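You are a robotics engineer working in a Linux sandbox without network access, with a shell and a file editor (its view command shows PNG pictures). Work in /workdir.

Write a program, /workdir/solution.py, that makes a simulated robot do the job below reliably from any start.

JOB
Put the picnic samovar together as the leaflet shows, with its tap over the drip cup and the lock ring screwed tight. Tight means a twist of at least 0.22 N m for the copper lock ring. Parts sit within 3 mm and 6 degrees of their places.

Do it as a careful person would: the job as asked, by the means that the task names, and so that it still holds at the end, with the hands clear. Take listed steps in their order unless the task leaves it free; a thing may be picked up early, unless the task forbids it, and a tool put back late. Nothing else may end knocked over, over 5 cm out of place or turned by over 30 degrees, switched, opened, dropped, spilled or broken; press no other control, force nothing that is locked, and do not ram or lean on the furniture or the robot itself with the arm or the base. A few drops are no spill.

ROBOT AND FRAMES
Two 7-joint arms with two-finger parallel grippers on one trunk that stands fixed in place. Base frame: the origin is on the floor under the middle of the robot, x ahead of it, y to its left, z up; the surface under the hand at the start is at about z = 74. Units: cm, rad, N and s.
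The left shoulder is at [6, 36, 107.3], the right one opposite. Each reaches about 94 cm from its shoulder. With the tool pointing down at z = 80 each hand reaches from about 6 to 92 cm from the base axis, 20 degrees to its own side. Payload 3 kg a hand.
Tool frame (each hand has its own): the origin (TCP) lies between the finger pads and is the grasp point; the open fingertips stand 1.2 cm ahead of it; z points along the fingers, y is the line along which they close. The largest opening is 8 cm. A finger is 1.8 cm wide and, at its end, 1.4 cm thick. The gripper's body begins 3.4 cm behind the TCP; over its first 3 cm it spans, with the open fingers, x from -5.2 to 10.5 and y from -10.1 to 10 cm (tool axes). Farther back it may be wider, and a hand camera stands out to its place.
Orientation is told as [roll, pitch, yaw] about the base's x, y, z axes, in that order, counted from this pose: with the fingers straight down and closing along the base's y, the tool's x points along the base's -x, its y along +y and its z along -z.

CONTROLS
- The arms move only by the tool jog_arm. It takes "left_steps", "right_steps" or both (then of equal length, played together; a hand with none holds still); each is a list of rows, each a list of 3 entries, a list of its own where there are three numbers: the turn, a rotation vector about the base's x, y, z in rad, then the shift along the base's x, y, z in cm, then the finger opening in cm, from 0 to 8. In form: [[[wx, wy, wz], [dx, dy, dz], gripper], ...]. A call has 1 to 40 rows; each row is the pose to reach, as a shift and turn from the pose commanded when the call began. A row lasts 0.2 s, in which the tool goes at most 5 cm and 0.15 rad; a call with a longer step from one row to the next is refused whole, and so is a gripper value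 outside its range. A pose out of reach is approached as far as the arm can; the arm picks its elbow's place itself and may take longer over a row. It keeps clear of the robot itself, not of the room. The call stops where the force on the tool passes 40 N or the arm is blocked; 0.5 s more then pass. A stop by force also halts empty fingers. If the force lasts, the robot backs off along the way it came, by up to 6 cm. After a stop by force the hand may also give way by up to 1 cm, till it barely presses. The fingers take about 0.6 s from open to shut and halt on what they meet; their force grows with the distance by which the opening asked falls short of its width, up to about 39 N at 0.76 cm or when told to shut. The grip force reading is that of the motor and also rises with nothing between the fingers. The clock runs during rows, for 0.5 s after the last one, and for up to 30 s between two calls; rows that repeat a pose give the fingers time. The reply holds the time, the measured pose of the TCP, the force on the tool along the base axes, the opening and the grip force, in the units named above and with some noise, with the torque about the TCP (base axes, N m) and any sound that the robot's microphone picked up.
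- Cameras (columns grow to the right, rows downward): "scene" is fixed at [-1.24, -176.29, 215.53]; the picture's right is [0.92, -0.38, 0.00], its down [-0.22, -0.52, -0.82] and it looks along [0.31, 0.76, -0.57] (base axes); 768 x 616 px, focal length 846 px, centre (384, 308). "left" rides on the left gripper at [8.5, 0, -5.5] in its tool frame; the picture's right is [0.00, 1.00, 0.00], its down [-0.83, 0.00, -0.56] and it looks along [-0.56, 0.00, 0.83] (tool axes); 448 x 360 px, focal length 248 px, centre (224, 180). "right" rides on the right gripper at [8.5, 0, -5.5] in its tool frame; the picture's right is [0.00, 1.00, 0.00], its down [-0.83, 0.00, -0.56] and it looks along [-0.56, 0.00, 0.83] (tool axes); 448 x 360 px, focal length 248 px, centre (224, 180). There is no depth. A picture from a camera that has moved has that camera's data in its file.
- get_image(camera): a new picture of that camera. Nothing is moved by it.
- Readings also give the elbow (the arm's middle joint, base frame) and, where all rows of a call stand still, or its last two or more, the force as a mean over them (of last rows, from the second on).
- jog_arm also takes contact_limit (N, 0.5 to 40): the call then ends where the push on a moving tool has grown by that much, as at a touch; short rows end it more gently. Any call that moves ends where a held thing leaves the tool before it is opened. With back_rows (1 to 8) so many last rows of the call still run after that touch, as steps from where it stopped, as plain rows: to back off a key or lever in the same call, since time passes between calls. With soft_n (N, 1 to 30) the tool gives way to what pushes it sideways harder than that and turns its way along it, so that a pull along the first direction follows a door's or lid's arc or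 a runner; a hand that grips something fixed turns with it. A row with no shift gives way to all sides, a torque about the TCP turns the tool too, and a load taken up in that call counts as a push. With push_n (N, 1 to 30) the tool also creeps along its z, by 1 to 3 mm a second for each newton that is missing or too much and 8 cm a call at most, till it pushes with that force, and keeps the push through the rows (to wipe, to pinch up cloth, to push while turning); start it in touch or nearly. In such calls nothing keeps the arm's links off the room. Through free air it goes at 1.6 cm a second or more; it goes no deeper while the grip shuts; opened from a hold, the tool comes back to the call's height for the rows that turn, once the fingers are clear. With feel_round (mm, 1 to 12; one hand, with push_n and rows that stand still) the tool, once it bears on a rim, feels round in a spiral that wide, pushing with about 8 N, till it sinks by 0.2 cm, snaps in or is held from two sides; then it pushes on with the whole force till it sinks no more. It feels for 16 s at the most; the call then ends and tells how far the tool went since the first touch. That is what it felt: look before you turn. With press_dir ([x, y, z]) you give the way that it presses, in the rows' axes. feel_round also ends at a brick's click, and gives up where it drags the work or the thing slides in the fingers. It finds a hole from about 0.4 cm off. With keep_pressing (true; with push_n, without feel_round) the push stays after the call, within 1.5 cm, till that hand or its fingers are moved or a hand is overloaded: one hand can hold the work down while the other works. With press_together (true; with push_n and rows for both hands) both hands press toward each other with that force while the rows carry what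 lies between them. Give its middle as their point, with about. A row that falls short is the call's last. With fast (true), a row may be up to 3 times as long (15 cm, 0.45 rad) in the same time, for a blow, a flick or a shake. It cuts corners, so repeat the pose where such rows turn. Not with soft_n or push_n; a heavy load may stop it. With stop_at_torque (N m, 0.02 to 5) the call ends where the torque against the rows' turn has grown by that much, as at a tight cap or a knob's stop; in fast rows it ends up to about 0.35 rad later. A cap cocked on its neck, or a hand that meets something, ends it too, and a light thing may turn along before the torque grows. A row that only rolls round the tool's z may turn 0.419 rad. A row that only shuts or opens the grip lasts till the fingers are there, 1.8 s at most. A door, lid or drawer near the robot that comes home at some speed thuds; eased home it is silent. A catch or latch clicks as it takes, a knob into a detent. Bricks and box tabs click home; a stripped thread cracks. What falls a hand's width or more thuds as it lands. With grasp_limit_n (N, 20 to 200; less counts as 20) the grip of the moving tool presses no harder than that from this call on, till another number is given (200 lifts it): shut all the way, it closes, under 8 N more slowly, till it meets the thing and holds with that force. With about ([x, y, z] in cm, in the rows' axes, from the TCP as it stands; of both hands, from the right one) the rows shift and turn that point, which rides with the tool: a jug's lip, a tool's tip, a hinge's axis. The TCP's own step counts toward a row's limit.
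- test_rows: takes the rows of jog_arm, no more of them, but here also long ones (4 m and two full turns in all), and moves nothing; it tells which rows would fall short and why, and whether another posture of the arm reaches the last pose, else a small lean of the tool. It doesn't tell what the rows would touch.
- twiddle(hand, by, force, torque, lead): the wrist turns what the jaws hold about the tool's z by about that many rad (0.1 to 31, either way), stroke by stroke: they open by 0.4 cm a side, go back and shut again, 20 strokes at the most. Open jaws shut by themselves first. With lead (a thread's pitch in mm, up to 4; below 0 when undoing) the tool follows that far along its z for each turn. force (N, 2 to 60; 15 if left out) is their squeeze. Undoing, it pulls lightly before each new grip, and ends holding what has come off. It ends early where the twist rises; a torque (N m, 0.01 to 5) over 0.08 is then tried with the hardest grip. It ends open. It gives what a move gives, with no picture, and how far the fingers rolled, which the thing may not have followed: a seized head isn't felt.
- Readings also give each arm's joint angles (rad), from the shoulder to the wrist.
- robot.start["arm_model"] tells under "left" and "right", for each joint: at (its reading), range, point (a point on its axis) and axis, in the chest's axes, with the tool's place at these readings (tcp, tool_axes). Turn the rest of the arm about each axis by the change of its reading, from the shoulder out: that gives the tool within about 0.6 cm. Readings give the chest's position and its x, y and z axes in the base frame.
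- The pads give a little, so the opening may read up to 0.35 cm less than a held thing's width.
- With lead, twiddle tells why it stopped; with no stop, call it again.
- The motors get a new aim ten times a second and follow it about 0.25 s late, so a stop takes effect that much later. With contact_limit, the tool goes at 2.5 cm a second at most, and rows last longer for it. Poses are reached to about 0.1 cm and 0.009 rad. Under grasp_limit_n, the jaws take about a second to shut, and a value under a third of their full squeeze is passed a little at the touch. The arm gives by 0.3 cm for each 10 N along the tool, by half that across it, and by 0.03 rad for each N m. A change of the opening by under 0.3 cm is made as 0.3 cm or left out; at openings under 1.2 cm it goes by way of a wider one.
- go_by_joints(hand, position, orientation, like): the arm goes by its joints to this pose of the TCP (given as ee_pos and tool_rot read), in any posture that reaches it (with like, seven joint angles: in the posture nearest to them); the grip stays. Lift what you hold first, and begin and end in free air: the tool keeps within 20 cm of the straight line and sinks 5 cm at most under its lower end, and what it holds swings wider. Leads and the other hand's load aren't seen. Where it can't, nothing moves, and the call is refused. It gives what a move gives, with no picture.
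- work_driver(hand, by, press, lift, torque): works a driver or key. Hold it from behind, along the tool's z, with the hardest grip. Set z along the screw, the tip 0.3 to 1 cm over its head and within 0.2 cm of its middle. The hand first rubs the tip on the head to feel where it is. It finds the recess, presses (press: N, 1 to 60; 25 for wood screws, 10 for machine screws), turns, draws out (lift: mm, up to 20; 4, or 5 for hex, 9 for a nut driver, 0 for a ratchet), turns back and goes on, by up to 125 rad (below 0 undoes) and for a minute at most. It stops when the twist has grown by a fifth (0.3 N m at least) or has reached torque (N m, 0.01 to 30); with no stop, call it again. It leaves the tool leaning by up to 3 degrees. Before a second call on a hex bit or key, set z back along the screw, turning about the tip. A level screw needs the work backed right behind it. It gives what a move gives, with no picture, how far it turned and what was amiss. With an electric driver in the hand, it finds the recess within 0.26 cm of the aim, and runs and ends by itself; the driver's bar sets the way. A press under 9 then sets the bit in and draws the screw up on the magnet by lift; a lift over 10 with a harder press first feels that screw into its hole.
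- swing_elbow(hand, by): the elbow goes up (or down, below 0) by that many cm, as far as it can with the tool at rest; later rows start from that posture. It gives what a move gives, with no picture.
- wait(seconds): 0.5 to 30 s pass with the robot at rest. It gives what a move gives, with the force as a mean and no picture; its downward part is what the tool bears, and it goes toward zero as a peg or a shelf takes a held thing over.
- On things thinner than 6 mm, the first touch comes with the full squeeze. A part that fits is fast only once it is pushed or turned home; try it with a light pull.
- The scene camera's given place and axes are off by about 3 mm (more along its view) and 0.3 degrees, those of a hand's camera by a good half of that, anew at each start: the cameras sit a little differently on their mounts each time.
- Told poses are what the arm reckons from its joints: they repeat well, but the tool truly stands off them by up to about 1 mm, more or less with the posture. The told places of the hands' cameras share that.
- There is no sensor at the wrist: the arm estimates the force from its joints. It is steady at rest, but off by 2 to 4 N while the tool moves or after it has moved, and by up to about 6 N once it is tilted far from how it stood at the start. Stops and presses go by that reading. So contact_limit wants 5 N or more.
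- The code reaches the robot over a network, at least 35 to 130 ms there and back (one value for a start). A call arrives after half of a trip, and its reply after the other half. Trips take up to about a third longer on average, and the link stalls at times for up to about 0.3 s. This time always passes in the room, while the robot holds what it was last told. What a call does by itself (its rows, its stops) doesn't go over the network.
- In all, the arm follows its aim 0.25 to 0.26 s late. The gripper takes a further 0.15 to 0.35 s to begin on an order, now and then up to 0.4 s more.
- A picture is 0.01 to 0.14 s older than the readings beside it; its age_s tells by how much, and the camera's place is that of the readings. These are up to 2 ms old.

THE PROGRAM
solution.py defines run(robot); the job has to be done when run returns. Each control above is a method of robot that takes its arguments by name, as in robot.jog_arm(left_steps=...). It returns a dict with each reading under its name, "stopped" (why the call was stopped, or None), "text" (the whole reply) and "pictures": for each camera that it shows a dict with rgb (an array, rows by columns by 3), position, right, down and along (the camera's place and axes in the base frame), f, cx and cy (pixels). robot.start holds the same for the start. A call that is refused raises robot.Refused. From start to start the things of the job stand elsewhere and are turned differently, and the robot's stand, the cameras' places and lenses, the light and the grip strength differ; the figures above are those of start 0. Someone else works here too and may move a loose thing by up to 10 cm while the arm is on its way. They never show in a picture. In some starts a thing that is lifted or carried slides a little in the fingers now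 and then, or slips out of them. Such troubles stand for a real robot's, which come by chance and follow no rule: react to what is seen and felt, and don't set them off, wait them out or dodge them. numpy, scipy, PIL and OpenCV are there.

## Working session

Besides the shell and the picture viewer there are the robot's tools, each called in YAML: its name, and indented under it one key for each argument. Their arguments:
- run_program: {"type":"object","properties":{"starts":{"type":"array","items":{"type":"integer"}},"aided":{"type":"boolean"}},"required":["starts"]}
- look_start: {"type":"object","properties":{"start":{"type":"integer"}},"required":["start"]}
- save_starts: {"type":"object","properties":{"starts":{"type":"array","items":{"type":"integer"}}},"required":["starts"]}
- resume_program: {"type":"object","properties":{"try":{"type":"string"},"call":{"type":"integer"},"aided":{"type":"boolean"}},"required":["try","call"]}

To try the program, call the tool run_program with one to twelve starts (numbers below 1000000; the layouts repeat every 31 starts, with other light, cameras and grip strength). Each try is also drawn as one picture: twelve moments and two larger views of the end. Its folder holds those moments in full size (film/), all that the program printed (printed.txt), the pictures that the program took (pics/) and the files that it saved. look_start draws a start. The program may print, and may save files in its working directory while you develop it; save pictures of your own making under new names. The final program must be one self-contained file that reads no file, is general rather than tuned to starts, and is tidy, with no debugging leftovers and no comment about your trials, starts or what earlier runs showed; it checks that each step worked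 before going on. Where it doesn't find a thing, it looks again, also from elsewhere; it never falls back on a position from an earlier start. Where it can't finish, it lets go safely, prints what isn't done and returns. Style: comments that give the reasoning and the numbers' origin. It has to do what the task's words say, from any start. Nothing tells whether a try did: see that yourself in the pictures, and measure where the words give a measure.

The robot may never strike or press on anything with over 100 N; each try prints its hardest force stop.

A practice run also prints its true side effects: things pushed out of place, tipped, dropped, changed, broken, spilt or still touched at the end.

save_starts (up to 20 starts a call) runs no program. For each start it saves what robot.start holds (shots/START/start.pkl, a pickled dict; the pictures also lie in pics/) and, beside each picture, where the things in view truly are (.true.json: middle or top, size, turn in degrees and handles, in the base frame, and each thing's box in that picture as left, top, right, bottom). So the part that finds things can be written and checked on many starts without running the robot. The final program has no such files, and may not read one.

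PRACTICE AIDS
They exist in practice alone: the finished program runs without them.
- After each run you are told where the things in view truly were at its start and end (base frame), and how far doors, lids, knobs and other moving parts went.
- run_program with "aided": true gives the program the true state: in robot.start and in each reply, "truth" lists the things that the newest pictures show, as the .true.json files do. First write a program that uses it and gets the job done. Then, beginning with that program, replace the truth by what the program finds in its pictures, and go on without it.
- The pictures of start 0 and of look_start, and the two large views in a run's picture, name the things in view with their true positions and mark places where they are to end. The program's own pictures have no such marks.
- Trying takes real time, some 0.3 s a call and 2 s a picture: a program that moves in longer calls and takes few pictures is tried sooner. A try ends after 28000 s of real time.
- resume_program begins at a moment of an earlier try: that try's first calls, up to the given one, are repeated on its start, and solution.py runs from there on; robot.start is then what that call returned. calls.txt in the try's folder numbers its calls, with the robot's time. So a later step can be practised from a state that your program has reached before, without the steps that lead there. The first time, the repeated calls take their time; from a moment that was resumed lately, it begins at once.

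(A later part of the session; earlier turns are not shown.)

```bash
cd /workdir; sed -n 1,330p src/g_job.py
```

```text
# ---------------------------------------------------------------- the job

SURE, DOUBTFUL = 0.42, 0.3  # supports: a part's true outline gets 0.5 to 0.9, a wrong one about CHANCE
# Places of the TCP, 30 cm over the table. The first three show all of it; the others look behind things.
LOOKOUTS = [(60, -32), (60, 30), (60, 1), (64, -52), (64, 52), (70, -16), (70, 16), (50, -12), (50, 12)]
TWIST = 0.34  # N m: the 0.22 asked for, and twice the noise of a difference of two readings
STROKE = 4.1  # rad of the wrist's 5.7, well clear of its stops
ASKEW = np.radians(3)  # a part turned by more is set right: half of what the task allows


class Job:
    def __init__(self, robot):
        self.robot, self.table = robot, Table()
        self.arms = [Arm(robot, side, self.table.traces) for side in ("left", "right")]
        self.site = None  # where the foot was last found to stand well

    # ------------------------------------------------------------ getting about

    def travel(self, arm, goal, opening=None):
        """Straight up, across and straight down."""
        way = self.table.route(arm, goal, opening or arm.width)
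        if way[0][2, 3] > arm.pose[2, 3] + 0.5:
            arm.move(way[0], step=2.0 if arm.held else 3.0, rest=0)
        arm.move(*way[1:], opening=opening, step=3.0 if arm.held else 4.0, rest=0)
        arm.move(goal, step=2.0)

    def park(self, arm):
        """Takes a hand back to its own side, off the table."""
        place = tool_at((46, 40 * arm.sign, TABLE + 31))
        if np.linalg.norm((place - arm.pose)[:3, 3]) > 3:
            self.travel(arm, place)
        if arm.swivelled:
            arm.unswivel()

    def other(self, arm):
        return self.arms[arm is self.arms[0]]

    def hover(self, name, plan):
        """Brings the open fingers 5 cm over a part, the other hand being out of the way."""
        self.park(self.other(plan.arm))
        pose = self.table.poses[name]
        place = hovering(name, pose, pose @ plan.grasp, plan.back)
        self.travel(plan.arm, plan.arm.within_reach(place), opening=plan.opening)

    def view_from(self, tool, arm=None):
        """A view with the tool at that pose, or as near it as reach and room allow."""
        arm = arm or self.arms[int(tool[1, 3] < 0)]
        if abs(self.other(arm).pose[1, 3] - tool[1, 3]) < 45:
            self.park(self.other(arm))
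        if arm.swivelled:
            self.park(arm)
        tool = arm.within_reach(tool)
        while clearance(skin_of([(PALM, tool), *fingers(tool, 8)], 1.0), self.table.things()) < 2:
            tool = arm.within_reach(shifted(tool, (-0.5, 0, 1)))
        self.travel(arm, tool, opening=8)
        return arm.look()

    def front_view(self, arm):
        """A view from over the drip cup, which shows the foot, the tank and its tap together."""
        return self.view_from(self.table.poses["foot"] @ tool_at((-13, 0, 27)), arm)

    def circle(self, shape, pose, yaws=(-1.1, 0, 1.1)):
        """Close views of a thing from several sides; from this height it is in the middle of the picture."""
        return [self.view_from(tool_at(carry(pose, shape.middle) + UP * (7 + shape.radius), yaw)) for yaw in yaws]

    # ------------------------------------------------------------ finding things

    def survey(self, wanted):
        """Looks over the whole table, from more and more places while something is missing."""
        table, views, searched = self.table, [], 0
        trusted = set() if table.poses else set(PARTS)  # before anything has happened, all parts stand upright
        for x, y in LOOKOUTS:
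            views.append(self.view_from(tool_at((x, y, TABLE + 30))))
            # The parts' heights go by the trays, so these have to be known first.
            if len(views) >= 3 and (searched or self.find_trays(views)):
                if not searched:
                    self.confirm(views)
                    trusted |= set(table.poses) - {wanted}
                self.find_parts(views, views[searched:])
                searched = len(views)
                if len(table.poses) == len(PARTS):
                    break
        if not searched:
            raise Mishap("the two trays are nowhere to be seen")
        if "foot" not in table.poses:
            raise Mishap("the foot is nowhere to be seen")
        for name in sorted(set(PARTS) - {"foot", *table.seated}, key=lambda name: -SHAPES[name].radius):
            if name not in trusted or name not in table.poses:
                self.study(name, views)
        if wanted not in table.poses:
            raise Mishap(f"the {wanted} is nowhere to be seen")

    def find_trays(self, views):
        """Tells whether the views show both trays. Their rims are faint and partly hidden, so less support will do."""
        found = [search(view, TRAY, headings(TRAY, np.pi), Table().ground, []) for view in views]
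        poses = self.table.trays + [pose for merit, pose in found if merit > DOUBTFUL]
        trays = []
        for seen in sorted((fit(views, TRAY, pose, resting(TRAY, pose, 0.4)) for pose in poses), key=weight)[::-1]:
            if seen.support > DOUBTFUL and all(np.linalg.norm((seen.pose - tray)[:2, 3]) > 26 for tray in trays):
                trays.append(at_height(seen.pose, TABLE))
        if len(trays) >= 2:
            self.table.trays = trays[:2]
        return len(trays) >= 2

    def confirm(self, views):
        """Finds the samovar again, and forgets the loose parts that are not where they were."""
        table = self.table
        if table.seated:
            shape, pose, others = table.samovar(), table.poses["foot"], table.things(*table.seated)
            seen = fit(views, shape, pose, resting(shape, pose, 0.4), others)
            if seen.support < SURE:
                merit, pose = max((search(view, shape, headings(shape), table.ground, []) for view in views),
                                  key=lambda entry: entry[0])
                if merit > seen.support:
                    seen = fit(views, shape, pose, resting(shape, pose, 0.4), others)
            table.set("foot", at_height(seen.pose, TABLE))
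        for name in table.loose():
            pose = table.traces[name] = table.poses.pop(name)
            seen = fit(views, SHAPES[name], pose, resting(SHAPES[name], pose, 0.2), table.things())
            if seen.support > SURE and seen.share > 0.3:
                table.poses[name] = at_height(seen.pose, pose[2, 3])

    def find_parts(self, views, fresh):
        """Searches the fresh views for missing parts that stand upright, and judges what it finds by all views."""
        table = self.table
        # The large parts come first, so that their edges can't be taken for the small ones'.
        for names in (("foot", "tank", "lid", "pot"), PARTS, PARTS):
            found, others = [], table.things()
            known = {*table.poses, *["key"] * len(table.stands)}  # the key can stand nowhere but in its stand
            for name, view in itertools.product([name for name in names if name not in known], fresh):
                shape, span = (KEY_IN_STAND, np.pi) if name == "key" else (SHAPES[name], 2 * np.pi)
                merit, pose = search(view, shape, headings(shape, span), table.ground, others)
                if merit > SURE:
                    seen = fit(views, shape, pose, resting(shape, pose, 0.2), others)
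                    found.append((merit + 2 * seen.support, name, table.grounded(name, seen.pose)))
            for _, name, pose in sorted(found, key=lambda entry: -entry[0]):
                if name not in table.poses and not table.taken(name, pose):
                    table.poses[name] = pose
                    table.stands += [pose] * (name == "key")

    def study(self, name, views):
        """Looks closely at each place where a part may be, till it is found, lying in whatever way.

        These are: where it seems to stand, where it was last known, where the views show its colour, its seat."""
        table, shape = self.table, SHAPES[name]
        guesses = [table.poses.pop(name)] if name in table.poses else []
        if name in table.traces and not (guesses and apart(shape, guesses[0], table.traces[name]) < 2):
            guesses.append(table.grounded(name, table.traces[name]))
        guesses += [frame(at - shape.middle) for at in stray_places(views, shape, table.ground, table.things())[:3]]
        seat = table.seat(name) if name == list(PARTS)[len(table.seated)] else None
        for guess in guesses + [seat] * (seat is not None):
            close, middle, screens = self.circle(shape, guess), carry(guess, shape.middle), table.screens()
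            if guess is seat:  # there it lies in front of the samovar, which must not be masked out
                poses = tumbled(close, shape, middle, lambda points: seat[2, 3], [])
            else:
                strays = stray_places(close, shape, table.ground, table.things())
                places = [middle] + [place for place in strays if np.linalg.norm(place - middle) < 12][:1]
                poses = [pose for place in places for pose in tumbled(close, shape, place, table.level, screens)]
            sightings = [fit(close, shape, pose, adrift(shape, 0.25), screens) for pose in (guess, *poses)]
            # Most parts land upright, and the dark drawer looks much the same upside down.
            for seen in sorted(sightings, key=lambda seen: -weight(seen) * (1 + 0.1 * (tilt_of(seen.pose) < TOPPLED))):
                pose = table.settled(name, seen.pose)
                home = seat is not None and table.imagine(**{name: pose}).in_seat(name)
                # In its seat a part is half hidden and shaded, and touches its neighbours.
                if seen.support > DOUBTFUL if home else seen.support > SURE and not table.taken(name, pose, screens):
                    table.poses[name] = pose
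                    return

    def locate(self, name, views, slide, load=(), least=DOUBTFUL):
        """Measures a part anew, near where it was last seen. Standing, its height is known better than seen."""
        shape, pose = SHAPES[name], self.table.poses[name]
        toppled = self.table.toppled(name)
        seen = fit(views, shape, pose, adrift(shape, slide / 2) if toppled else resting(shape, pose, slide),
                   [*self.table.things(name), *load])
        if seen.share > 0.15:  # else it is too well hidden to tell anything
            if seen.support < least:
                raise Mishap(f"the {name} is not where it was")
            self.table.set(name, at_height(seen.pose, pose[2, 3]) if not toppled else seen.pose)
        return seen

    def recognise(self, name, view):
        """Makes sure from close by of what was seen from afar: which part it is, and which way it faces."""
        table = self.table
        seen, others = self.locate(name, [view], 0.35), table.things(name)
        pose = table.poses[name]
        if name in table.seated or table.toppled(name):
            return seen
        if name in ("tank", "pot"):  # a tap in view is worth over 100 points; without it the headings tie
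            table.poses[name] = at_height(righted(view, SHAPES[name], seen, others, 50).pose, pose[2, 3])
        for rival in LOOKALIKES * (name in LOOKALIKES):
            if rival != name and rival not in table.seated:
                better = fit([view], SHAPES[rival], pose, resting(SHAPES[rival], pose, 0.5), others)
                if better.support > seen.support + 0.15:
                    table.poses[rival] = table.grounded(rival, better.pose)
                    del table.poses[name]
                    raise Mishap(f"what was taken for the {name} is the {rival}")
        return seen

    def watch(self, view, names):
        """Makes sure that none of these parts has been moved, as far as they are in full view."""
        for name in names:
            shape, pose = SHAPES[name], self.table.poses[name]
            seen = fit([view], shape, pose, resting(shape, pose, 0.25), self.table.things(name))
            if seen.share > 0.7 and seen.support < CHANCE:
                raise Mishap(f"the {name} is not where it was")

    def locate_held(self, arm, view):
        """Measures the held part anew. Between the pads it mostly slides along them and tips round their axis."""
        shape, expected = SHAPES[arm.held], arm.pose @ arm.grip
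        firm, slid = (fit([view], shape, expected, spread, self.table.things(), about=arm.pose)
                      for spread in ([0.06, 0.04, 0.06, 0.005, 0.01, 0.01],
                                     [0.35, 0.05, 0.45, 0.2 / shape.radius, 0.1, 0.04]))
        # While it sits firmly, its height is known better from where it was taken than by sight.
        seen = firm._replace(pose=at_height(firm.pose, expected[2, 3]))
        if slid.support > firm.support + 0.06 or abs(firm.pose[2, 3] - expected[2, 3]) > 0.25:
            seen = slid
        if seen.support < DOUBTFUL:
            raise Mishap(f"the {arm.held} has shifted in the fingers")
        arm.grip = inverse(arm.pose) @ seen.pose

    # ------------------------------------------------------------ taking and placing

    def take(self, name, goal):
        """Grasps and lifts a part so that it can go to the goal, after moving aside what is in the way."""
        table = self.table
        for _ in range(5):
            plan = table.plan(name, goal, self.arms)
            if not plan.arm:
                self.shift(*table.aside(name, goal, self.arms))
                continue
            self.hover(name, plan)
            expected = table.poses[name]
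            seen = self.recognise(name, plan.arm.look())
            if apart(SHAPES[name], expected, table.poses[name]) < 1.0:
                self.grasp(name, plan, max(DOUBTFUL, 0.6 * seen.support))
                self.draw_out(plan.arm)
                return plan
        raise Mishap(f"the {name} can't be got at")

    def grasp(self, name, plan, least=DOUBTFUL):
        table, arm = self.table, plan.arm

        def over(height):
            return arm.within_reach(shifted(table.poses[name] @ plan.grasp, plan.back * height))

        # Someone may move the part at any time, so it is looked for again just over it and between the fingers.
        for height in (headroom(name, table.poses[name], over(0)) + 0.8, 0):
            if arm.feel(over(height), 8) and arm.pose[2, 3] > over(height + 0.25)[2, 3]:
                raise Mishap(f"the fingers met something over the {name}")
            view = arm.look()
            self.locate(name, [view], 0.1, least=least if height else DOUBTFUL)
        self.watch(view, {"foot", *table.loose()})
        if np.linalg.norm((over(0) - arm.pose)[:3, 3]) > 0.15:
            arm.feel(over(0), 8)
        with contextlib.suppress(Mishap):  # a part that is jammed may set off a force stop, and yet be held
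            arm.fingers_to(0)
        narrowest, widest = (plan.width - 0.3, plan.width + 0.3) if plan.usual else (0.2, plan.width + 0.5)
        if not narrowest < arm.width < widest:
            arm.fingers_to(plan.opening)
            raise Mishap(f"the fingers missed the {name}")
        pose = table.poses[name]
        arm.held, arm.grip, arm.source = name, inverse(arm.pose) @ pose, (pose, arm.pose, plan.opening)
        arm.grip[1, 3] -= (arm.grip @ plan.grasp)[1, 3]  # closing has drawn it to the middle between the pads
        if name not in table.seated:
            del table.poses[name]

    def draw_out(self, arm):
        """Raises the held part slowly out of whatever it stands in: the key's stand is 1.2 cm deep."""
        if arm.held == "drawer":  # it can't rise while it is part way in its slot
            seat = self.table.seat("drawer")
            x, y, _ = (inverse(seat) @ arm.pose @ arm.grip)[:3, 3] - PARTS["drawer"].entry
            if abs(x) < 1 and 0 < y < 8:
                arm.move(shifted(arm.pose, -y * seat[:3, 1]), step=0.5, rest=0)
        arm.move(arm.within_reach(shifted(arm.pose, UP * 1.5)), step=0.7, rest=0)
        if (slide := self.table.way_out(arm)).any():  # from under a handle, say; nor is it to be put back there
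            arm.move(arm.within_reach(shifted(arm.pose, slide)), step=0.7, rest=0)
            home, tool, opening = arm.source
            arm.source = shifted(home, slide), shifted(tool, slide), opening

    def let_go(self, arm, z):
        """Opens the fingers and draws them up; the part settles at that height, and upright if it nearly is."""
        name, pose = arm.held, arm.pose @ arm.grip
        room = headroom(name, pose, arm.pose)
        self.table.set(name, upright(*pose[:2, 3], z, heading_of(pose)) if tilt_of(pose) < 0.4 else at_height(pose, z))
        arm.held = None
        arm.fingers_to(arm.source[2])
        arm.move(shifted(arm.pose, UP * 0.5), arm.within_reach(shifted(arm.pose, UP * (room + 4))), step=1.5)

    def set_down(self, arm, tool, z):
        """Lowers the held part with the tool at that pose, till the ground bears it."""
        arm.move(arm.within_reach(shifted(tool, UP * 1.2)), step=0.7)
        arm.feel(arm.within_reach(shifted(tool, UP * -0.6)), 12 if arm.held == "foot" else 6)  # the foot weighs 13 N
        self.let_go(arm, z)

    def tool_for(self, arm, goal, planned):
        """The tool's pose that gives the held part that pose; the planned one where it can't make up for a tip."""
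        tool, others = goal @ inverse(arm.grip), self.table.things(arm.held)
        if self.table.awkwardness(arm, tool, arm.width, others, 2) < np.inf and arm.can_follow(shifted(tool, UP)):
            return tool
        return planned

    def shift(self, name, spot):
        """Moves a part to another place on the table; a toppled one, with no place given, to where it can stand."""
        table, plan = self.table, self.take(name, spot)
        arm, tool = plan.arm, plan.goal @ inverse(plan.arm.grip)
        if name == "foot":  # it stays between the trays, and passes over their rims at this height
            arm.move(arm.within_reach(shifted(tool, UP * 2.0)), step=1.0)
        else:
            self.travel(arm, arm.within_reach(shifted(tool, UP * 2.5)))
            with contextlib.suppress(Mishap):
                self.locate_held(arm, arm.look())
                tool = self.tool_for(arm, plan.goal, tool)
        self.set_down(arm, tool, plan.goal[2, 3])
        if not plan.usual:
            table.traces[name] = table.poses.pop(name)
            self.study(name, [])
            if name not in table.poses:
                raise Mishap(f"the {name} has rolled away")

    def put_back(self, arm):
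        """Sets the held part down where it came from."""
        home, tool, _ = arm.source
        if arm.held not in self.table.seated:
            self.draw_out(arm)
            tool = self.tool_for(arm, home, tool)
            self.travel(arm, arm.within_reach(shifted(tool, UP * 2.5)))
        self.set_down(arm, tool, home[2, 3])

    def put(self, arm, goal):
        """Brings the held part into its seat, measuring both anew on the way down."""
```

```bash
cd /workdir; sed -n 330,600p src/g_job.py; cat dev/tail.py; cat dev/build.sh; cat dev/sv.py
```

```text
        """Brings the held part into its seat, measuring both anew on the way down."""
        table, name, part = self.table, arm.held, PARTS[arm.held]
        inward, views = -unit(part.entry), []
        spin = upright(0, 0, 0, heading_of(goal) - heading_of(table.seat(name)))
        # A part that stops on its seat's rim is short by the entry's whole depth; heights are known to 0.15 cm.
        home = np.clip(np.linalg.norm(part.entry) / 3, 0.2, 0.3)
        # The drawer is slid in 0.08 cm over its floor, which is half of its play.
        start, lift = (0.4 * UP, 0 * UP) if part.entry[2] else (0.08 * UP, 0.08 * UP)

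        def tool(offset):
            return table.seat(name) @ frame(offset) @ spin @ inverse(arm.grip)

        def way():
            return table.seat(name)[:3, :3] @ inward

        def is_home():
            return (tool(0 * UP) - arm.pose)[:3, 3] @ way() < home

        def measure(slide):
            views.append(arm.look())
            self.locate_held(arm, views[-1])
            self.locate(part.on, views[-2:], slide, [(SHAPES[name], arm.pose @ arm.grip)])

        self.travel(arm, arm.within_reach(tool(part.entry + 3.5 * UP)))
        measure(0.2)
        for attempt in range(3):
            arm.move(tool(part.entry + 0.9 * UP), step=1.0)
            measure(0.08)
            arm.move(tool(part.entry + start), step=0.5)
            for limit in (6, 10):
                arm.feel(tool(0.6 * inward + lift), limit)
                if is_home():
                    return
            if attempt:
                arm.move(arm.pose, rest=3, push_n=10, feel_round=3, press_dir=way().tolist())
                if is_home():
                    return
            arm.move(tool(part.entry + start), step=0.7, rest=0)
        raise Mishap(f"the {name} does not go into its seat")

    # ------------------------------------------------------------ the leaflet's steps

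    def sight_in_seat(self, name, views, depth=0.0):
        """The pose in which the views show a part that should be in its seat, or that much deeper."""
        table, shape = self.table, SHAPES[name]
        self.locate(PARTS[name].on, views, 0.1)
        expected = upright(*(table.seat(name)[:3, 3] - depth * UP), heading_of(table.poses[name]))
        spread = [0.15, 0.15, 0.15, 0.02, 0.02, 1e-4 if shape.round else 0.4 / shape.radius]
        seen = fit(views, shape, expected, spread, table.things(name))
        if seen.support < DOUBTFUL:
            raise Mishap(f"the {name} is not to be seen in its seat")
        return seen.pose

    def check_seat(self, name, views):
        """Makes sure that a part sits in its seat; tells by how much it is turned there."""
        table = self.table
        pose = table.poses[name] = self.sight_in_seat(name, views)
        if not table.in_seat(name):
            raise Mishap(f"the {name} sits off its seat")
        table.poses[name] = upright(*pose[:2, 3], table.seat(name)[2, 3], heading_of(pose))
        return heading_of(table.off_seat(name))

    def square(self, name, look):
        """Checks a part in the views that look() gives, and turns it in its seat while it is askew."""
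        table = self.table
        for turns_left in (2, 1, 0):
            askew = self.check_seat(name, look())
            if abs(askew) < ASKEW * (1 if turns_left else 2):
                return
            plan = table.plan(name, table.poses[name], self.arms)
            if not (turns_left and plan.arm):
                raise Mishap(f"the {name} stays askew")
            self.hover(name, plan)
            self.grasp(name, plan)
            axis = frame((plan.arm.pose @ plan.arm.grip)[:3, 3])
            plan.arm.move(axis @ upright(0, 0, 0, -askew) @ inverse(axis) @ plan.arm.pose, step=0.5)
            self.let_go(plan.arm, table.seat(name)[2, 3])

    def inspect(self, name, arm):
        """The key's thin bow shows its heading only from the side; the tank's shows best beside the foot's."""
        if name == "key":
            self.square(name, lambda: self.circle(SHAPES[name], self.table.poses[name], (-1, 1)))
        elif name == "tank":
            self.square(name, lambda: [self.front_view(arm)])
        elif name == "pot":
            self.square(name, lambda: self.circle(SHAPES[name], self.table.poses[name], [0]))
        else:
            self.check_seat(name, [arm.look()] if arm else self.circle(SHAPES[name], self.table.poses[name], [0]))

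    def stand_foot(self):
        """Shifts the foot, if it stands where the hands would lack room or reach."""
        table = self.table
        if self.site is None or apart(SHAPES["foot"], self.site, table.poses["foot"]) > 1.5:
            site = table.site(self.arms)
            if apart(SHAPES["foot"], site, table.poses["foot"]) > 0.5:
                self.shift("foot", site)
                arm = min(self.arms, key=lambda arm: np.linalg.norm((arm.pose - site)[:2, 3]))
                self.locate("foot", [self.front_view(arm)], 0.3)
            self.site = table.poses["foot"]

    def stand_up(self, name):
        """Sets a toppled part upright. One that lies upside down needs a first round to get onto its side."""
        for _ in range(4):
            if not self.table.toppled(name):
                return
            self.shift(name, None)
        raise Mishap(f"the {name} won't stand up")

    def assemble(self, name):
        table, arm = self.table, None
        if "tank" not in table.seated:  # till then the foot can still be taken by its socket
            self.stand_foot()
        if name != "foot":
            if not (table.in_seat(name) and abs(heading_of(table.off_seat(name))) < 0.3):
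                if name != "key":  # which hardly stands by itself, and goes from where it lies into the tap
                    self.stand_up(name)
                plan = self.take(name, table.seat(name))
                arm = plan.arm
                self.put(arm, plan.goal)
                self.let_go(arm, table.seat(name)[2, 3])
            self.inspect(name, arm)
        table.seated.append(name)

    def hold_tank(self, arm, grasp):
        """Takes the tank by the handle on this arm's side, and turns its tap over the cup."""
        table = self.table
        self.travel(arm, table.poses["tank"] @ grasp @ frame((0, 0, -6)), opening=8)
        self.locate("tank", [arm.look()], 0.25)
        tool = table.poses["tank"] @ grasp
        arm.move(tool @ frame((0, 0, -3)), step=1.5, rest=0)
        if arm.feel(tool, 8) and np.linalg.norm((tool - arm.pose)[:3, 3]) > 0.6:
            raise Mishap("the fingers met something at the tank's handle")
        arm.fingers_to(HANDLE_LENGTH - 0.36)  # which presses with about 19 N
        if abs(arm.width - HANDLE_LENGTH) > 0.2:
            raise Mishap("the fingers missed the tank's handle")
        # Under the ring's twist the arm and the pads will give by about 0.015 rad, clockwise.
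        square = upright(*table.poses["tank"][:3, 3], heading_of(table.poses["foot"]) + 0.015)
        arm.move(square @ grasp, step=0.3)
        table.set("tank", square)

    def free_tank(self, arm):
        arm.fingers_to(8)
        arm.move(arm.pose @ frame((0, 0, -6)), step=1.5, rest=0)
        self.park(arm)

    def twist(self, arm):
        """Winds the ring a little farther and lets go; tells by how much the wrist's torque fell with that."""
        arm.move(arm.pose @ upright(0, 0, 0, 0.06), step=0.3, rest=3)  # half of it takes up the give of arms and pads
        wound = arm.torque[2]
        arm.fingers_to(6.5)
        return wound - arm.torque[2]

    def screw(self, arm, holder):
        """Turns the ring down in strokes of the wrist, till it takes the twist.

        The lid is a hard stop, and a fast stroke into it would jolt the loose parts out of their seats. So the
        last stroke is slow, and the grip so light that the pads slip by 0.7 N m. The torque that the joints
        tell is off by up to 0.3 N m in motion, so a stop only counts once twist() has borne it out at rest."""
        table, lead, start = self.table, RING_PITCH / (2 * np.pi), 0
        first = arm.bearing(table.poses["ring"]) + arm.sign * np.mean(arm.TWIST) + STROKE / 2

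        def tool(angle, height=0.0):
            return tool_at(table.poses["ring"][:3, 3] + PARTS["ring"].hold + UP * height, first - angle)

        self.travel(arm, arm.within_reach(tool(0, 6)), opening=7.5)
        try:
            self.locate("ring", [arm.look()], 0.1, holder.things())
            arm.move(tool(0, 2), step=1.5)
            arm.feel(tool(0), 8)
            for squeeze in [20] * 12 + [200] * 6:  # the thread's three turns take five strokes; 200 is no limit
                arm.move(arm.pose, opening=0, rest=2, grasp_limit_n=squeeze)
                if abs(arm.width - PARTS["ring"].width) > 0.35:
                    raise Mishap("the fingers missed the lock ring")
                left = table.poses["ring"][2, 3] - table.seat("ring")[2, 3] + RING_TRAVEL
                step, limit = (4.5, 0.5) if left > lead * (STROKE - start + 1) else (1.3, 0.25)
                stroke = [tool(angle, -lead * (angle - start)) for angle in np.linspace(start, STROKE, 5)[1:]]
                stopped = arm.move(*stroke, step=step, stop_at_torque=limit)
                end = first - arm.angles(arm.pose)[0]
                table.poses["ring"] = shifted(table.poses["ring"], -UP * min(lead * (end - start), left))
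                if stopped and self.twist(arm) > TWIST:
                    return
                start = end + 0.06 if end < STROKE - 0.5 else 0
                if not start:
                    arm.fingers_to(6.5)
                    arm.move(*(tool(angle) for angle in np.linspace(end, 0, 5)[1:]), step=4.5)
            raise Mishap("the lock ring does not come tight")
        finally:
            arm.move(arm.pose, opening=7.5, rest=2, grasp_limit_n=200)
            arm.move(shifted(arm.pose, UP * 0.5), arm.within_reach(shifted(arm.pose, UP * 6)), step=1.5)

    def tighten(self):
        """Screws the ring down with one hand, while the other keeps the tank from turning along."""
        table = self.table
        cost, arm, holder, handle = table.plan_twist(self.arms)
        if cost == np.inf:
            raise Mishap("the hands have no room to turn the lock ring")
        self.park(arm)
        try:
            self.hold_tank(holder, handle)
            self.screw(arm, holder)
        finally:
            self.free_tank(holder)
        if self.sight_in_seat("ring", [arm.look()], RING_TRAVEL)[2, 3] > table.seat("ring")[2, 3] - RING_TRAVEL / 2:
            raise Mishap("the lock ring has not come down on the lid")
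        if abs(self.check_seat("tank", [self.front_view(arm)])) > 1.5 * ASKEW:
            raise Mishap("the tap has turned away from the cup")

    def review(self):
        """A last look at the whole samovar, from where the hand is well clear of it."""
        table = self.table
        shape, foot = table.samovar(), table.poses["foot"]
        view = self.view_from(foot @ tool_at((-25, 0, 28), pitch=-0.5))
        if fit([view], shape, foot, resting(shape, foot, 0.3), table.things(*PARTS)).support < DOUBTFUL:
            raise Mishap("the samovar no longer looks as it was put together")
        self.watch(view, PARTS)

    # ------------------------------------------------------------ the whole

    def free_hands(self):
        """Sets down what a hand still holds, if need be right where it is, and raises the hands off the work."""
        for arm in self.arms:
            with contextlib.suppress(Mishap):
                if arm.held:
                    self.put_back(arm)
            if arm.held:
                arm.held = None
                with contextlib.suppress(Mishap):
                    arm.feel(at_height(arm.pose, TABLE))
                arm.fingers_to(min(arm.width + 2, 8))
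            with contextlib.suppress(Mishap):
                rise = np.clip(TABLE + 30 - arm.pose[2, 3], 0, 12)
                arm.move(shifted(arm.pose, UP * min(rise, 1)), arm.within_reach(shifted(arm.pose, UP * rise)), step=2.0)

    def persist(self, name, step):
        """Does a step; after a mishap it frees the hands, looks round and tries again."""
        for tries_left in range(5, -1, -1):
            try:
                if tries_left < 5 or name not in self.table.poses:
                    self.survey(name)
                return step()
            except (Mishap, self.robot.Refused) as mishap:
                print(f"{mishap}; {'trying again' if tries_left else 'giving up'}")
                self.free_hands()
                if not tries_left:
                    raise

    def run(self):
        for name in PARTS:
            self.persist(name, functools.partial(self.assemble, name))
            if name == "ring":
                self.persist(name, self.tighten)
                # The key sits loosely in the tap, and may have been shaken round.
                self.persist("key", functools.partial(self.inspect, "key", None))
        self.review()


def run(robot):
    job = Job(robot)
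    try:
        job.run()
    except (Mishap, robot.Refused) as trouble:
        print("Not done:", trouble)
        with contextlib.suppress(Mishap, robot.Refused):
            job.free_hands()
            for arm in job.arms:
                job.park(arm)


# ======== development instrumentation (not part of the final program)
import pickle, time, traceback
np.set_printoptions(suppress=True, precision=2, linewidth=220)
_LOG = open("log.txt", "w"); _SHOTS = []; _TRUTH = {}; _T0 = time.time(); _ST = {"t": 0, "n": 0}
_NAMES={'samovar foot':'foot','ash drawer':'drawer','samovar tank':'tank','iron grate':'grate','samovar ring lid':'lid','tap key':'key','brass drip cup':'cup','samovar crown':'crown','blue china cover':'cover','blue china pot':'pot','copper lock ring':'ring'}
_OFF={'foot':(4.18,0),'drawer':(0,-1.87),'tank':(2.87,0),'pot':(0,-0.2)}
def _log(*a): print(f"[{_ST['n']:3d} {_ST['t']:5.0f}]", *a, file=_LOG, flush=True)
def _truth(r):
    for o in r.get("truth") or []:
        if o["name"] in _NAMES:
            n=_NAMES[o["name"]]; _TRUTH[n]=(upright(o['centre'][0],o['centre'][1],o['foot_top_z'][0],np.radians(o['yaw']+90))@frame((*_OFF.get(n,(0,0)),0)),o['tilt'],_ST['n'])
def _p(pose): return f"{pose[:3,3]} h{np.degrees(heading_of(pose)):.1f} t{np.degrees(tilt_of(pose)):.1f}"
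class _Robot:
    def __init__(s, r): s._r = r; s.start = r.start; s.Refused = r.Refused
    def __getattr__(s, k):
        f = getattr(s._r, k)
        def call(**kw):
            r = f(**kw); _ST["n"] += 1; _ST["t"] = r.get("time", _ST["t"]); _truth(r)
            if k == "test_rows": _log("  test", r["text"][:90].replace("\n", " "))
            elif k != "get_image":
                h = kw.get("hand") or ("left" if "left_steps" in kw else "right")
                extra = [l for l in r["text"].split("\n") if l and not l.startswith(("left", "right", "chest", "time", "stopped"))]
                _log(" ", k[:4], h[0], len(kw.get(h + "_steps", [])), {a: b for a, b in kw.items() if "steps" not in a and a != "hand"} or "", r[h + "_ee_pos"], r[h + "_tool_rot"], "F", r[h + "_contact_force"], "w", r[h + "_width"], r[h + "_gripper_force"], (r["stopped"] or "")[:150], str(extra or "")[:400])
            return r
        return call
_look = Arm.look
def _mylook(self):
    got = {}; real = self.robot
    class Tap:
        def get_image(_, **kw): got["r"] = real.get_image(**kw); return got["r"]
    self.robot = Tap(); v = _look(self); self.robot = real
    v.index = len(_SHOTS)
    _SHOTS.append(dict(picture=got["r"]["pictures"][self.side], cam=self.side, tool=self.pose.copy(), width=self.width, mount=np.median(self.mounts or [np.zeros(3)], 0), held=self.held, grip=None if self.grip is None else self.grip.copy(), poses={k: p.copy() for k, p in _JOB[0].table.poses.items()}, trays=list(_JOB[0].table.trays), stands=list(_JOB[0].table.stands), seated=list(_JOB[0].table.seated), truth={n: t for n, t in _TRUTH.items() if t[2] == _ST["n"]}, call=_ST["n"], fits=[]))
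    _log("  look", v.index, self.side); return v
Arm.look = _mylook
_fit = fit; _QUIET = [0]; _WATCH = []
def fit(views, shape, expected, spread, others=(), about=None):
    seen = _fit(views, shape, expected, spread, others, about)
    if _WATCH and seen.share > 0.2: _WATCH.append(f"{next(n for n, s in SHAPES.items() if s is shape)}:{seen.support:.2f}/{seen.share:.1f}")
    if not _QUIET[0]:
        n = next((n for n, s in SHAPES.items() if s is shape), "tray" if shape is TRAY else "key" if shape is KEY_IN_STAND else "stack")
        t = _TRUTH.get(n); e = f"ERR {seen.pose[:3,3]-t[0][:3,3]} h{np.degrees(wrap(heading_of(seen.pose)-heading_of(t[0])))*(not shape.round):.1f} tt{t[1]}" if t and t[2] >= _ST["n"] - 1 else ""
        _log(f"    fit {n}{'*' if about is not None else ''} {[v.index for v in views]} s{spread[0]} sup {seen.support:.2f} sh {seen.share:.2f} n{seen.length} {_p(seen.pose)} d{(seen.pose-expected)[:3,3]}", e)
        _SHOTS[views[-1].index]["fits"].append((n, seen.pose, seen.support))
    return seen
def _quiet(f):
    def g(*a, **k):
        _QUIET[0] += 1
        try: r = f(*a, **k)
        finally: _QUIET[0] -= 1
        if f.__name__ == "search" and r[0] > 0.3: _log("    search", next((n for n, s in SHAPES.items() if s is a[1]), "?"), a[0].index, f"{r[0]:.2f}", _p(r[1]))
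        return r
    return g
search = _quiet(search); righted = _quiet(righted)
def _wrap(cls, name, show=None):
    f = getattr(cls, name)
    def g(self, *a, **k):
        if not show: _log(name.upper(), *[x if isinstance(x, str) else getattr(x, "side", "") for x in a])
        try: r = f(self, *a, **k)
        except Mishap as e: _log("MISHAP in", name, e); raise
        if show: _log(name.upper(), show(a, r))
        return r
    setattr(cls, name, g)
for _n in "survey grasp put let_go put_back hold_tank free_tank tighten shift inspect stand_up review free_hands".split(): _wrap(Job, _n)
_wrap(Job, "check_seat", lambda a, r: f"{a[0]} off {_JOB[0].table.off_seat(a[0])[:3,3]} askew {np.degrees(r):.1f}")
_study = Job.study
def _mystudy(self, name, views):
    _log("STUDY", name); t0 = time.time(); _study(self, name, views); p = self.table.poses.get(name); t = _TRUTH.get(name)
    _log("STUDIED", name, "NOT FOUND" if p is None else _p(p), f"{time.time()-t0:.0f}s", "TRUE", t and (t[0][:3,3], t[1], t[2]))
Job.study = _mystudy
_watch = Job.watch
def _mywatch(self, view, *a):
    _QUIET[0] += 1; _WATCH[:] = [1]
    try: _watch(self, view, *a)
    finally: _QUIET[0] -= 1; _log("    watch", *_WATCH[1:]); _WATCH[:] = []
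Job.watch = _mywatch
_plan = Table.plan
def _myplan(self, name, seat, arms, **k):
    r = _plan(self, name, seat, arms, **k)
    if self is _JOB[0].table: _log(f"PLAN {name} cost {r[0]:.1f} {r[1].side} grasp {r[1].angles(self.poses[name]@r[2])} w{r.width} put {r[1].angles(r.goal@r[2])} goal {_p(r.goal)}" if r[1] else f"PLAN {name} none")
    return r
Table.plan = _myplan
_wrap(Table, "aside", lambda a, r: r[0] + _p(r[1]))
_wrap(Job, "twist", lambda a, r: round(r, 2))
_wrap(Table, "site", lambda a, r: _p(r))
_wrap(Table, "way_out", lambda a, r: r)
_JOB = [None]; _init = Job.__init__
def _myinit(self, robot): _JOB[0] = self; _init(self, robot)
Job.__init__ = _myinit
_run = run
def run(robot):
    _truth(robot.start)
    try: _run(_Robot(robot))
    except Exception: traceback.print_exc(file=_LOG); print(traceback.format_exc()[-600:])
    _log("END", round(time.time() - _T0), "s real"); pickle.dump(_SHOTS, open("shots.pkl", "wb")); print("calls", _ST["n"], "time", _ST["t"], "pictures", len(_SHOTS))
#!/bin/bash
cd /workdir; cat src/*.py > dev/core.py
if [ "$1" = final ]; then cp dev/core.py solution.py; else cat dev/core.py dev/tail.py > solution.py; fi
python3 -m pyflakes dev/core.py 2>/dev/null; python3 -c "import ast;ast.parse(open('solution.py').read())"
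from data import *
import glob
def shots(run):
    return pickle.load(open(glob.glob(f'runs/{run:03d}_*/shots.pkl')[0],'rb'))
def vw(s):
    v=View(s['picture'],s['tool'],s['width'],s['mount']); v.raw=s['picture']['rgb']; return v
def show(run,idx,out='dev/a.png',size=(620,480),names=None,truth=False,crop=False):
    S=shots(run); ims=[]
    for i in idx:
        s=S[i]; v=vw(s); P=dict(s['poses'])
        if s['held']: P[s['held']]=s['tool']@s['grip']
        for n,p,_ in s['fits']:
            if n in SHAPES: P[n]=p
        if truth: P.update({n:t[0] for n,t in s['truth'].items()})
        th=[(SHAPES[n],p) for n,p in P.items() if names is None or n in names]
        im=overlay(v,th,size=size,crop=crop,others=[(SHAPES[n],p) for n,p in P.items() if names is not None and n not in names]) if th else cv2.resize(v.raw,None,fx=size[0]/448,fy=size[0]/448)[::-1,::-1].copy()
        cv2.putText(im,f'{i} c{s["call"]}',(4,16),0,0.5,(255,255,0),1); ims.append(im)
    return ims

def shots(run,start=None):
    return pickle.load(open(glob.glob(f'runs/{run:03d}_start{"*" if start is None else start}/shots.pkl')[0],'rb'))
```

```bash
cd /workdir; ls runs/030_start10; grep -n "MISHAP\|FORCED" runs/030_start10/log.txt | head -30; grep -n "PUT " runs/030_start10/log.txt | tail -4
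```

```text
calls.txt
film
film.png
log.txt
pics
printed.txt
shots.pkl
solution.py
86:[ 20    55] MISHAP in shift the foot slipped out of the fingers
223:[ 88   182] FORCED DROP drawer 17 z 78.4
224:[ 88   182] MISHAP in put the drawer slipped out of the fingers
398:[168   324] FORCED DROP tank 16 z 76.6
399:[168   324] MISHAP in put the tank slipped out of the fingers
485:[202   397] MISHAP in put the tank has shifted in the fingers
492:[205   401] MISHAP in put_back the tank slipped out of the fingers
1030:[525   848] FORCED DROP lid 10 z 81.7
1031:[525   848] MISHAP in put the lid slipped out of the fingers
1479:[798  1299] MISHAP in put the pot slipped out of the fingers
1652:[887  1475] MISHAP in survey the pot is nowhere to be seen
1734:[924  1555] MISHAP in put the pot slipped out of the fingers
1904:[1010  1724] MISHAP in survey the pot is nowhere to be seen
2074:[1096  1898] MISHAP in survey the pot is nowhere to be seen
2244:[1182  2072] MISHAP in survey the pot is nowhere to be seen
1325:[701  1079] PUT left 
1437:[777  1267] PUT right 
1476:[796  1294] PUT right 
1732:[923  1551] PUT left 
```

```bash
cd /workdir; cat dev/mkdrop.py; grep -h "left the tool" runs/0[12][0-9]_*/log.txt runs/030_*/log.txt | cut -c1-220 | head -70
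```

```text
"mkdrop.py '{start: [parts]}' seed : appends the drop harness to solution.py"
import sys,pickle,numpy as np
cfg=eval(sys.argv[1]); rng=np.random.default_rng(int(sys.argv[2])); out={}
for k,parts in cfg.items():
    s=pickle.load(open(f'shots/{k}/start.pkl','rb')); key=tuple(list(s['left_ee_pos'])+list(s['right_ee_pos']))
    assert key not in out
    out[tuple(float(x) for x in key)]={p:round(float(rng.uniform(4,22)),1) for p in parts.split()} if isinstance(parts,str) else parts
open('solution.py','a').write(open('dev/drop.py').read().replace('@CONFIG@',repr(out)))
[179   290]   jog_ l 17  [63.21, 35.41, 79.02] [0.004, 0.003, -0.014] F [-1.5, 1.6, 0.4] w 0.09 0.0 stopped in row 1 (left hand): the held thing left the tool; the commanded pose is now the measured one 
[ 89   159]   jog_ r 7  [73.89, -1.51, 86.0] [0.007, -0.202, 0.368] F [-0.2, 0.6, 0.2] w 0.0 35.4 stopped in row 7 (right hand): the held thing left the tool; the commanded pose is now the measured one 
[ 20    54]   jog_ l 3  [80.06, 3.85, 81.84] [-0.004, -0.1, -0.506] F [1.5, 0.4, 0.4] w 5.25 0.0 stopped in row 3 (left hand): the held thing left the tool; the commanded pose is now the measured one 
[ 24    62]   jog_ r 13  [79.78, -4.56, 82.11] [-0.002, -0.302, 0.831] F [-1.4, -0.7, -2.5] w 0.0 19.3 stopped in row 6 (right hand): the held thing left the tool; the commanded pose is now the measured one 
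[115   223]   jog_ l 9  [75.19, -0.3, 86.44] [0.0, -0.198, -0.485] F [2.1, -1.4, 0.6] w 0.0 20.3 stopped in row 9 (left hand): the held thing left the tool; the commanded pose is now the measured one 
[154   252]   jog_ r 2  [84.77, -39.11, 83.19] [0.0, -0.092, -0.002] F [-0.3, -0.4, 0.6] w 2.7 0.1 stopped in row 2 (right hand): the held thing left the tool; the commanded pose is now the measured one 
[ 40    86]   jog_ l 19  [66.87, 26.58, 84.57] [-0.004, -0.004, 0.735] F [0.4, 1.6, -1.7] w 0.0 8.3 stopped in row 4 (left hand): the held thing left the tool; the commanded pose is now the measured one 
[ 23    60]   jog_ r 13  [76.41, -1.69, 82.38] [-0.011, -0.301, 0.822] F [-2.4, -0.5, -2.1] w 0.0 19.0 stopped in row 10 (right hand): the held thing left the tool; the commanded pose is now the measured one 
[163   338]   jog_ r 9  [64.73, -25.18, 80.1] [-0.007, -0.196, 1.586] F [-0.2, 1.2, -2.2] w 0.0 20.6 stopped in row 4 (right hand): the held thing left the tool; the commanded pose is now the measured one 
[ 23    62]   jog_ r 11  [71.38, -6.69, 82.28] [-0.007, -0.009, 0.807] F [-2.2, 1.0, 2.0] w 0.88 0.0 stopped in row 11 (right hand): the held thing left the tool; the commanded pose is now the measured one 
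[109   194]   jog_ l 13  [79.34, 7.85, 94.0] [0.004, -0.005, -0.317] F [1.4, -0.4, 0.8] w 0.0 26.7 stopped in row 10 (left hand): the held thing left the tool; the commanded pose is now the measured one 
[353   644]   jog_ r 20  [61.17, -29.0, 79.55] [0.002, -0.098, 0.098] F [1.5, 0.5, 0.5] w 0.0 31.1 stopped in row 5 (right hand): the held thing left the tool; the commanded pose is now the measured one 
[122   237]   jog_ l 13  [67.62, 14.67, 79.41] [-0.005, -0.103, -0.03] F [2.1, -0.7, 0.5] w 0.0 27.0 stopped in row 7 (left hand): the held thing left the tool; the commanded pose is now the measured one 
[421   731]   jog_ l 17  [68.59, 16.81, 90.62] [-0.002, 0.003, -0.192] F [0.2, 0.0, -2.1] w 0.0 19.2 stopped in row 11 (left hand): the held thing left the tool; the commanded pose is now the measured one ['heard: thud']
[554   849]   jog_ r 23  [66.63, -39.21, 79.31] [0.0, -0.005, -0.689] F [-0.2, -0.9, -0.6] w 0.0 34.8 stopped in row 5 (right hand): the held thing left the tool; the commanded pose is now the measured one 
[ 23    62]   jog_ r 11  [71.42, -6.62, 82.16] [-0.009, 0.004, 0.796] F [-1.2, -0.7, 1.7] w 0.0 17.2 stopped in row 11 (right hand): the held thing left the tool; the commanded pose is now the measured one 
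[ 23    61]   jog_ r 13  [74.83, -2.73, 82.43] [-0.005, -0.106, 0.962] F [0.2, 0.3, 1.3] w 3.96 0.0 stopped in row 13 (right hand): the held thing left the tool; the commanded pose is now the measured one 
[407   608]   jog_ l 13  [80.83, 14.96, 90.94] [0.0, -0.002, -0.209] F [0.8, 4.1, 0.3] w 0.0 18.3 stopped in row 6 (left hand): the held thing left the tool; the commanded pose is now the measured one 
[ 20    55]   jog_ l 3  [80.06, 3.83, 81.31] [-0.003, -0.099, -0.517] F [1.3, 0.9, -0.2] w 1.36 0.0 stopped in row 3 (left hand): the held thing left the tool; the commanded pose is now the measured one 
[ 21    56]   jog_ l 8  [80.04, 3.83, 82.11] [-0.003, -0.1, -0.515] F [0.9, -0.2, -0.4] w 0.0 27.3 stopped in row 1 (left hand): the held thing left the tool; the commanded pose is now the measured one 
[205   401]   jog_ l 11  [80.97, 21.26, 91.53] [0.004, -0.096, -0.321] F [-0.6, 1.8, 0.2] w 0.0 31.2 stopped in row 10 (left hand): the held thing left the tool; the commanded pose is now the measured one 
[798  1299]   jog_ r 2  [74.13, 5.36, 106.78] [0.003, -0.203, 0.557] F [0.3, -1.3, -0.9] w 2.63 0.0 stopped in row 1 (right hand): the held thing left the tool; the commanded pose is now the measured one 
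[924  1555]   jog_ l 17  [74.14, 5.21, 106.77] [-0.003, -0.004, -1.003] F [-0.1, 2.4, 0.0] w 3.44 0.1 stopped in row 17 (left hand): the held thing left the tool; the commanded pose is now the measured one ['heard: thud'
[ 23    63]   jog_ r 10  [73.9, -5.21, 81.66] [0.003, 0.002, 0.84] F [0.9, -0.5, 0.4] w 3.26 0.1 stopped in row 8 (right hand): the held thing left the tool; the commanded pose is now the measured one 
[274   454]   jog_ l 3  [63.79, 39.76, 77.44] [0.003, 0.004, 0.003] F [0.8, -0.9, -0.6] w 2.69 0.0 stopped in row 3 (left hand): the held thing left the tool; the commanded pose is now the measured one 
[197   350]   jog_ r 2  [75.5, 0.12, 101.51] [-0.002, -0.099, 0.501] F [1.5, -0.3, -0.8] w 3.86 0.0 stopped in row 1 (right hand): the held thing left the tool; the commanded pose is now the measured one 
[131   216]   jog_ l 2  [64.22, 16.92, 82.65] [0.201, -0.447, -0.091] F [0.1, 1.6, -2.1] w 0.0 20.8 stopped in row 2 (left hand): the held thing left the tool; the commanded pose is now the measured one 
```

```bash
cd /workdir; sed -n 1455,1482p runs/030_start10/log.txt | cut -c1-260; sed -n 1715,1738p runs/030_start10/log.txt | cut -c1-300; cat dev/drop.py; cat runs/030_start10/printed.txt
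```

```text
[787  1281]   look 161 right
[787  1281]     fit tank [161] s0.1 sup 0.60 sh 0.43 n405 [74.13  5.28 79.17] h2.2 t0.0 d[-0.02  0.03 -0.03] ERR [-0.14  0.18 -0.03] h0.2 tt0
[787  1281]     fit crown [161] s0.15 sup 0.75 sh 0.94 n293 [74.07  5.33 93.67] h-28.1 t0.5 d[-0.05  0.05 -0.03] ERR [-0.13  0.13 -0.03] h-0.0 tt0
[787  1281] CHECK_SEAT crown off [-0.05  0.05  0.  ] askew 0.0
[787  1281] STAND_UP pot
[787  1281] PLAN pot cost 1.6 right grasp [ 0.63 -0.2  -0.  ] w4.45 put [ 0.56 -0.2  -0.  ] goal [74.07  5.33 95.9 ] h1.9 t0.0
[788  1285]   jog_ r 8  [81.69, -21.35, 94.88] [0.007, -0.204, 0.632] F [0.9, -1.7, 0.8] w 6.38 0.1  
[789  1286]   jog_ r 6  [81.76, -21.48, 86.67] [-0.007, -0.204, 0.63] F [0.2, -2.0, 0.0] w 6.38 0.1  
[790  1286]   look 162 right
[790  1286]     fit pot [162] s0.35 sup 0.64 sh 1.00 n419 [ 81.79 -21.2   74.57] h4.5 t0.0 d[ 0.05  0.17 -0.03] ERR [-0.03  0.1  -0.03] h-0.5 tt0
[790  1286] GRASP pot  
[791  1289]   jog_ r 10 {'contact_limit': 8} [81.77, -21.19, 82.5] [-0.002, -0.196, 0.602] F [0.8, -0.6, 0.8] w 6.38 0.1  
[792  1289]   look 163 right
[792  1289]     fit pot [163] s0.1 sup 0.67 sh 0.95 n386 [ 81.76 -21.24  74.59] h4.3 t0.0 d[-0.03 -0.04 -0.01] ERR [-0.06  0.06 -0.01] h-0.7 tt0
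[793  1291]   jog_ r 4 {'contact_limit': 8} [81.76, -21.2, 81.1] [0.007, -0.201, 0.595] F [0.7, -0.6, 0.5] w 6.38 0.0  
[794  1291]   look 164 right
[794  1291]     fit pot [164] s0.1 sup 0.65 sh 0.90 n376 [ 81.79 -21.24  74.59] h4.0 t0.0 d[ 0.03  0.   -0.01] ERR [-0.03  0.06 -0.01] h-1.0 tt0
[794  1291]     watch pot:0.64/0.9
[795  1293]   jog_ r 3  [81.77, -21.21, 81.12] [0.007, -0.201, 0.595] F [1.0, -0.9, -0.2] w 4.42 40.1  
[796  1294]   jog_ r 3  [81.75, -21.21, 82.65] [0.007, -0.201, 0.595] F [1.0, -2.4, -2.4] w 4.42 40.3  
[796  1294] WAY_OUT [0. 0. 0.]
[796  1294] PUT right 
[797  1298]   jog_ r 17  [74.12, 5.26, 106.88] [0.003, -0.203, 0.557] F [-0.6, -2.3, -0.5] w 3.42 0.0  
[798  1299]   jog_ r 2  [74.13, 5.36, 106.78] [0.003, -0.203, 0.557] F [0.3, -1.3, -0.9] w 2.63 0.0 stopped in row 1 (right hand): the held thing left the tool; the commanded pose is now the measured one 
[798  1299] MISHAP in put the pot slipped out of the fingers
[798  1299] FREE_HANDS
[799  1300]   jog_ l 2  [46.07, 40.08, 105.01] [-0.003, -0.002, 0.005] F [0.0, 1.1, 0.5] w 7.97 0.0  
[800  1301]   jog_ r 2  [74.13, 5.36, 106.79] [0.003, -0.203, 0.557] F [0.3, -1.2, -0.9] w 0.0 29.7  
[914  1527] STAND_UP pot
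[914  1527] PLAN pot cost 0.7 left grasp [0.42 0.   0.  ] w4.45 put [-1.01  0.    0.  ] goal [74.14  5.17 95.9 ] h2.3 t0.0
[915  1541]   jog_ l 6  [83.82, 26.95, 88.16] [0.0, 0.0, 0.421] F [0.2, 1.3, 0.1] w 6.36 0.1  
[916  1542]   jog_ l 2  [83.66, 27.04, 86.7] [0.0, 0.0, 0.424] F [0.0, 1.1, 0.1] w 6.36 0.0  
[917  1542]   look 195 left
[917  1542]     fit pot [195] s0.35 sup 0.64 sh 1.00 n390 [83.74 26.99 74.66] h84.2 t0.0 d[-0.   -0.01  0.06] ERR [0.04 0.01 0.06] h0.2 tt0
[917  1542] GRASP pot  
[918  1545]   jog_ l 10 {'contact_limit': 8} [83.76, 27.03, 82.51] [-0.002, 0.0, 0.415] F [0.5, 1.5, 1.2] w 6.36 0.0  
[919  1545]   look 196 left
[919  1545]     fit pot [196] s0.1 sup 0.67 sh 1.00 n371 [83.74 27.   74.66] h84.2 t0.0 d[0.   0.01 0.06] ERR [0.04 0.02 0.06] h0.2 tt0
[920  1547]   jog_ l 5 {'contact_limit': 8} [83.73, 26.95, 81.04] [0.0, 0.0, 0.424] F [0.3, 1.6, 0.3] w 6.36 0.0  
[921  1547]   look 197 left
[921  1547]     fit pot [197] s0.1 sup 0.70 sh 1.00 n355 [83.75 27.03 74.66] h84.2 t0.0 d[0.   0.02 0.06] ERR [0.05 0.05 0.06] h0.2 tt0
[921  1547]     watch pot:0.70/1.0
[922  1550]   jog_ l 3  [83.73, 26.98, 81.05] [-0.002, 0.0, 0.424] F [-0.5, 1.8, 0.1] w 4.45 40.0  
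[923  1551]   jog_ l 3  [83.75, 26.97, 82.52] [-0.002, 0.0, 0.424] F [-0.5, 1.3, -3.5] w 4.45 39.8  
[923  1551] WAY_OUT [0. 0. 0.]
[923  1551] PUT left 
[924  1555]   jog_ l 17  [74.14, 5.21, 106.77] [-0.003, -0.004, -1.003] F [-0.1, 2.4, 0.0] w 3.44 0.1 stopped in row 17 (left hand): the held thing left the tool; the commanded pose is now the measured one ['heard: thud']
[924  1555] MISHAP in put the pot slipped out of the fingers
[924  1555] FREE_HANDS
[925  1556]   jog_ l 2  [74.14, 5.2, 106.77] [-0.002, -0.003, -1.002] F [-0.1, 1.7, -0.2] w 0.0 27.9  ['heard: thud, thud, thud']
[926  1557]   jog_ r 2  [45.92, -40.08, 105.05] [0.0, 0.0, 0.0] F [0.9, -0.7, 1.1] w 7.97 0.0  
[926  1557] SURVEY pot


# ======== forced drops (development only): the fingers open part way through a carry
_CONFIG = @CONFIG@
_DROP = {}
_get = _Robot.__getattr__
def _dropping(s, k):
    f = _get(s, k)
    if k != "jog_arm": return f
    def call(**kw):
        h = "left" if "left_steps" in kw else "right"; arm = _JOB[0].arms[h == "right"]; rows = kw[h + "_steps"]
        if arm.held not in _DROP or len(kw) > 1 or arm.opening > 0: return f(**kw)
        if _ST.get("src") is not arm.source: _ST["src"], _ST["went"] = arm.source, 0
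        prev = np.zeros(3)
        for i, row in enumerate(rows):
            _ST["went"] += np.linalg.norm(row[1] - prev); prev = np.array(row[1])
            if _ST["went"] > _DROP[arm.held] and i < len(rows) - 1:
                rows = rows[:i + 2] + [rows[i + 1]] * 2; w = min(arm.width + 1.5, 8)
                r = f(**{h + "_steps": [[a, b, w if j >= i else c] for j, (a, b, c) in enumerate(rows)][:40]})
                _log("FORCED DROP", arm.held, round(_ST["went"]), "z", round((arm.pose @ arm.grip)[2, 3] + rows[-1][1][2], 1)); print("forced drop", arm.held)
                del _DROP[arm.held]; arm.opening = w
                return {**r, "stopped": "the held thing left the tool"}
        return f(**kw)
    return call
_Robot.__getattr__ = _dropping
_run2 = run
def run(robot):
    key = min(_CONFIG, key=lambda k: np.linalg.norm(np.subtract(k, robot.start["left_ee_pos"] + robot.start["right_ee_pos"])))
    _DROP.update(_CONFIG[key]); _log("DROPS", _DROP); _run2(robot)
the foot slipped out of the fingers; trying again
forced drop drawer
the drawer slipped out of the fingers; trying again
forced drop tank
the tank slipped out of the fingers; trying again
the tank has shifted in the fingers; trying again
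forced drop lid
the lid slipped out of the fingers; trying again
the pot slipped out of the fingers; trying again
the pot is nowhere to be seen; trying again
the pot slipped out of the fingers; trying again
the pot is nowhere to be seen; trying again
the pot is nowhere to be seen; trying again
the pot is nowhere to be seen; giving up
Not done: the pot is nowhere to be seen
calls 1188 time 2086.8 pictures 270
```

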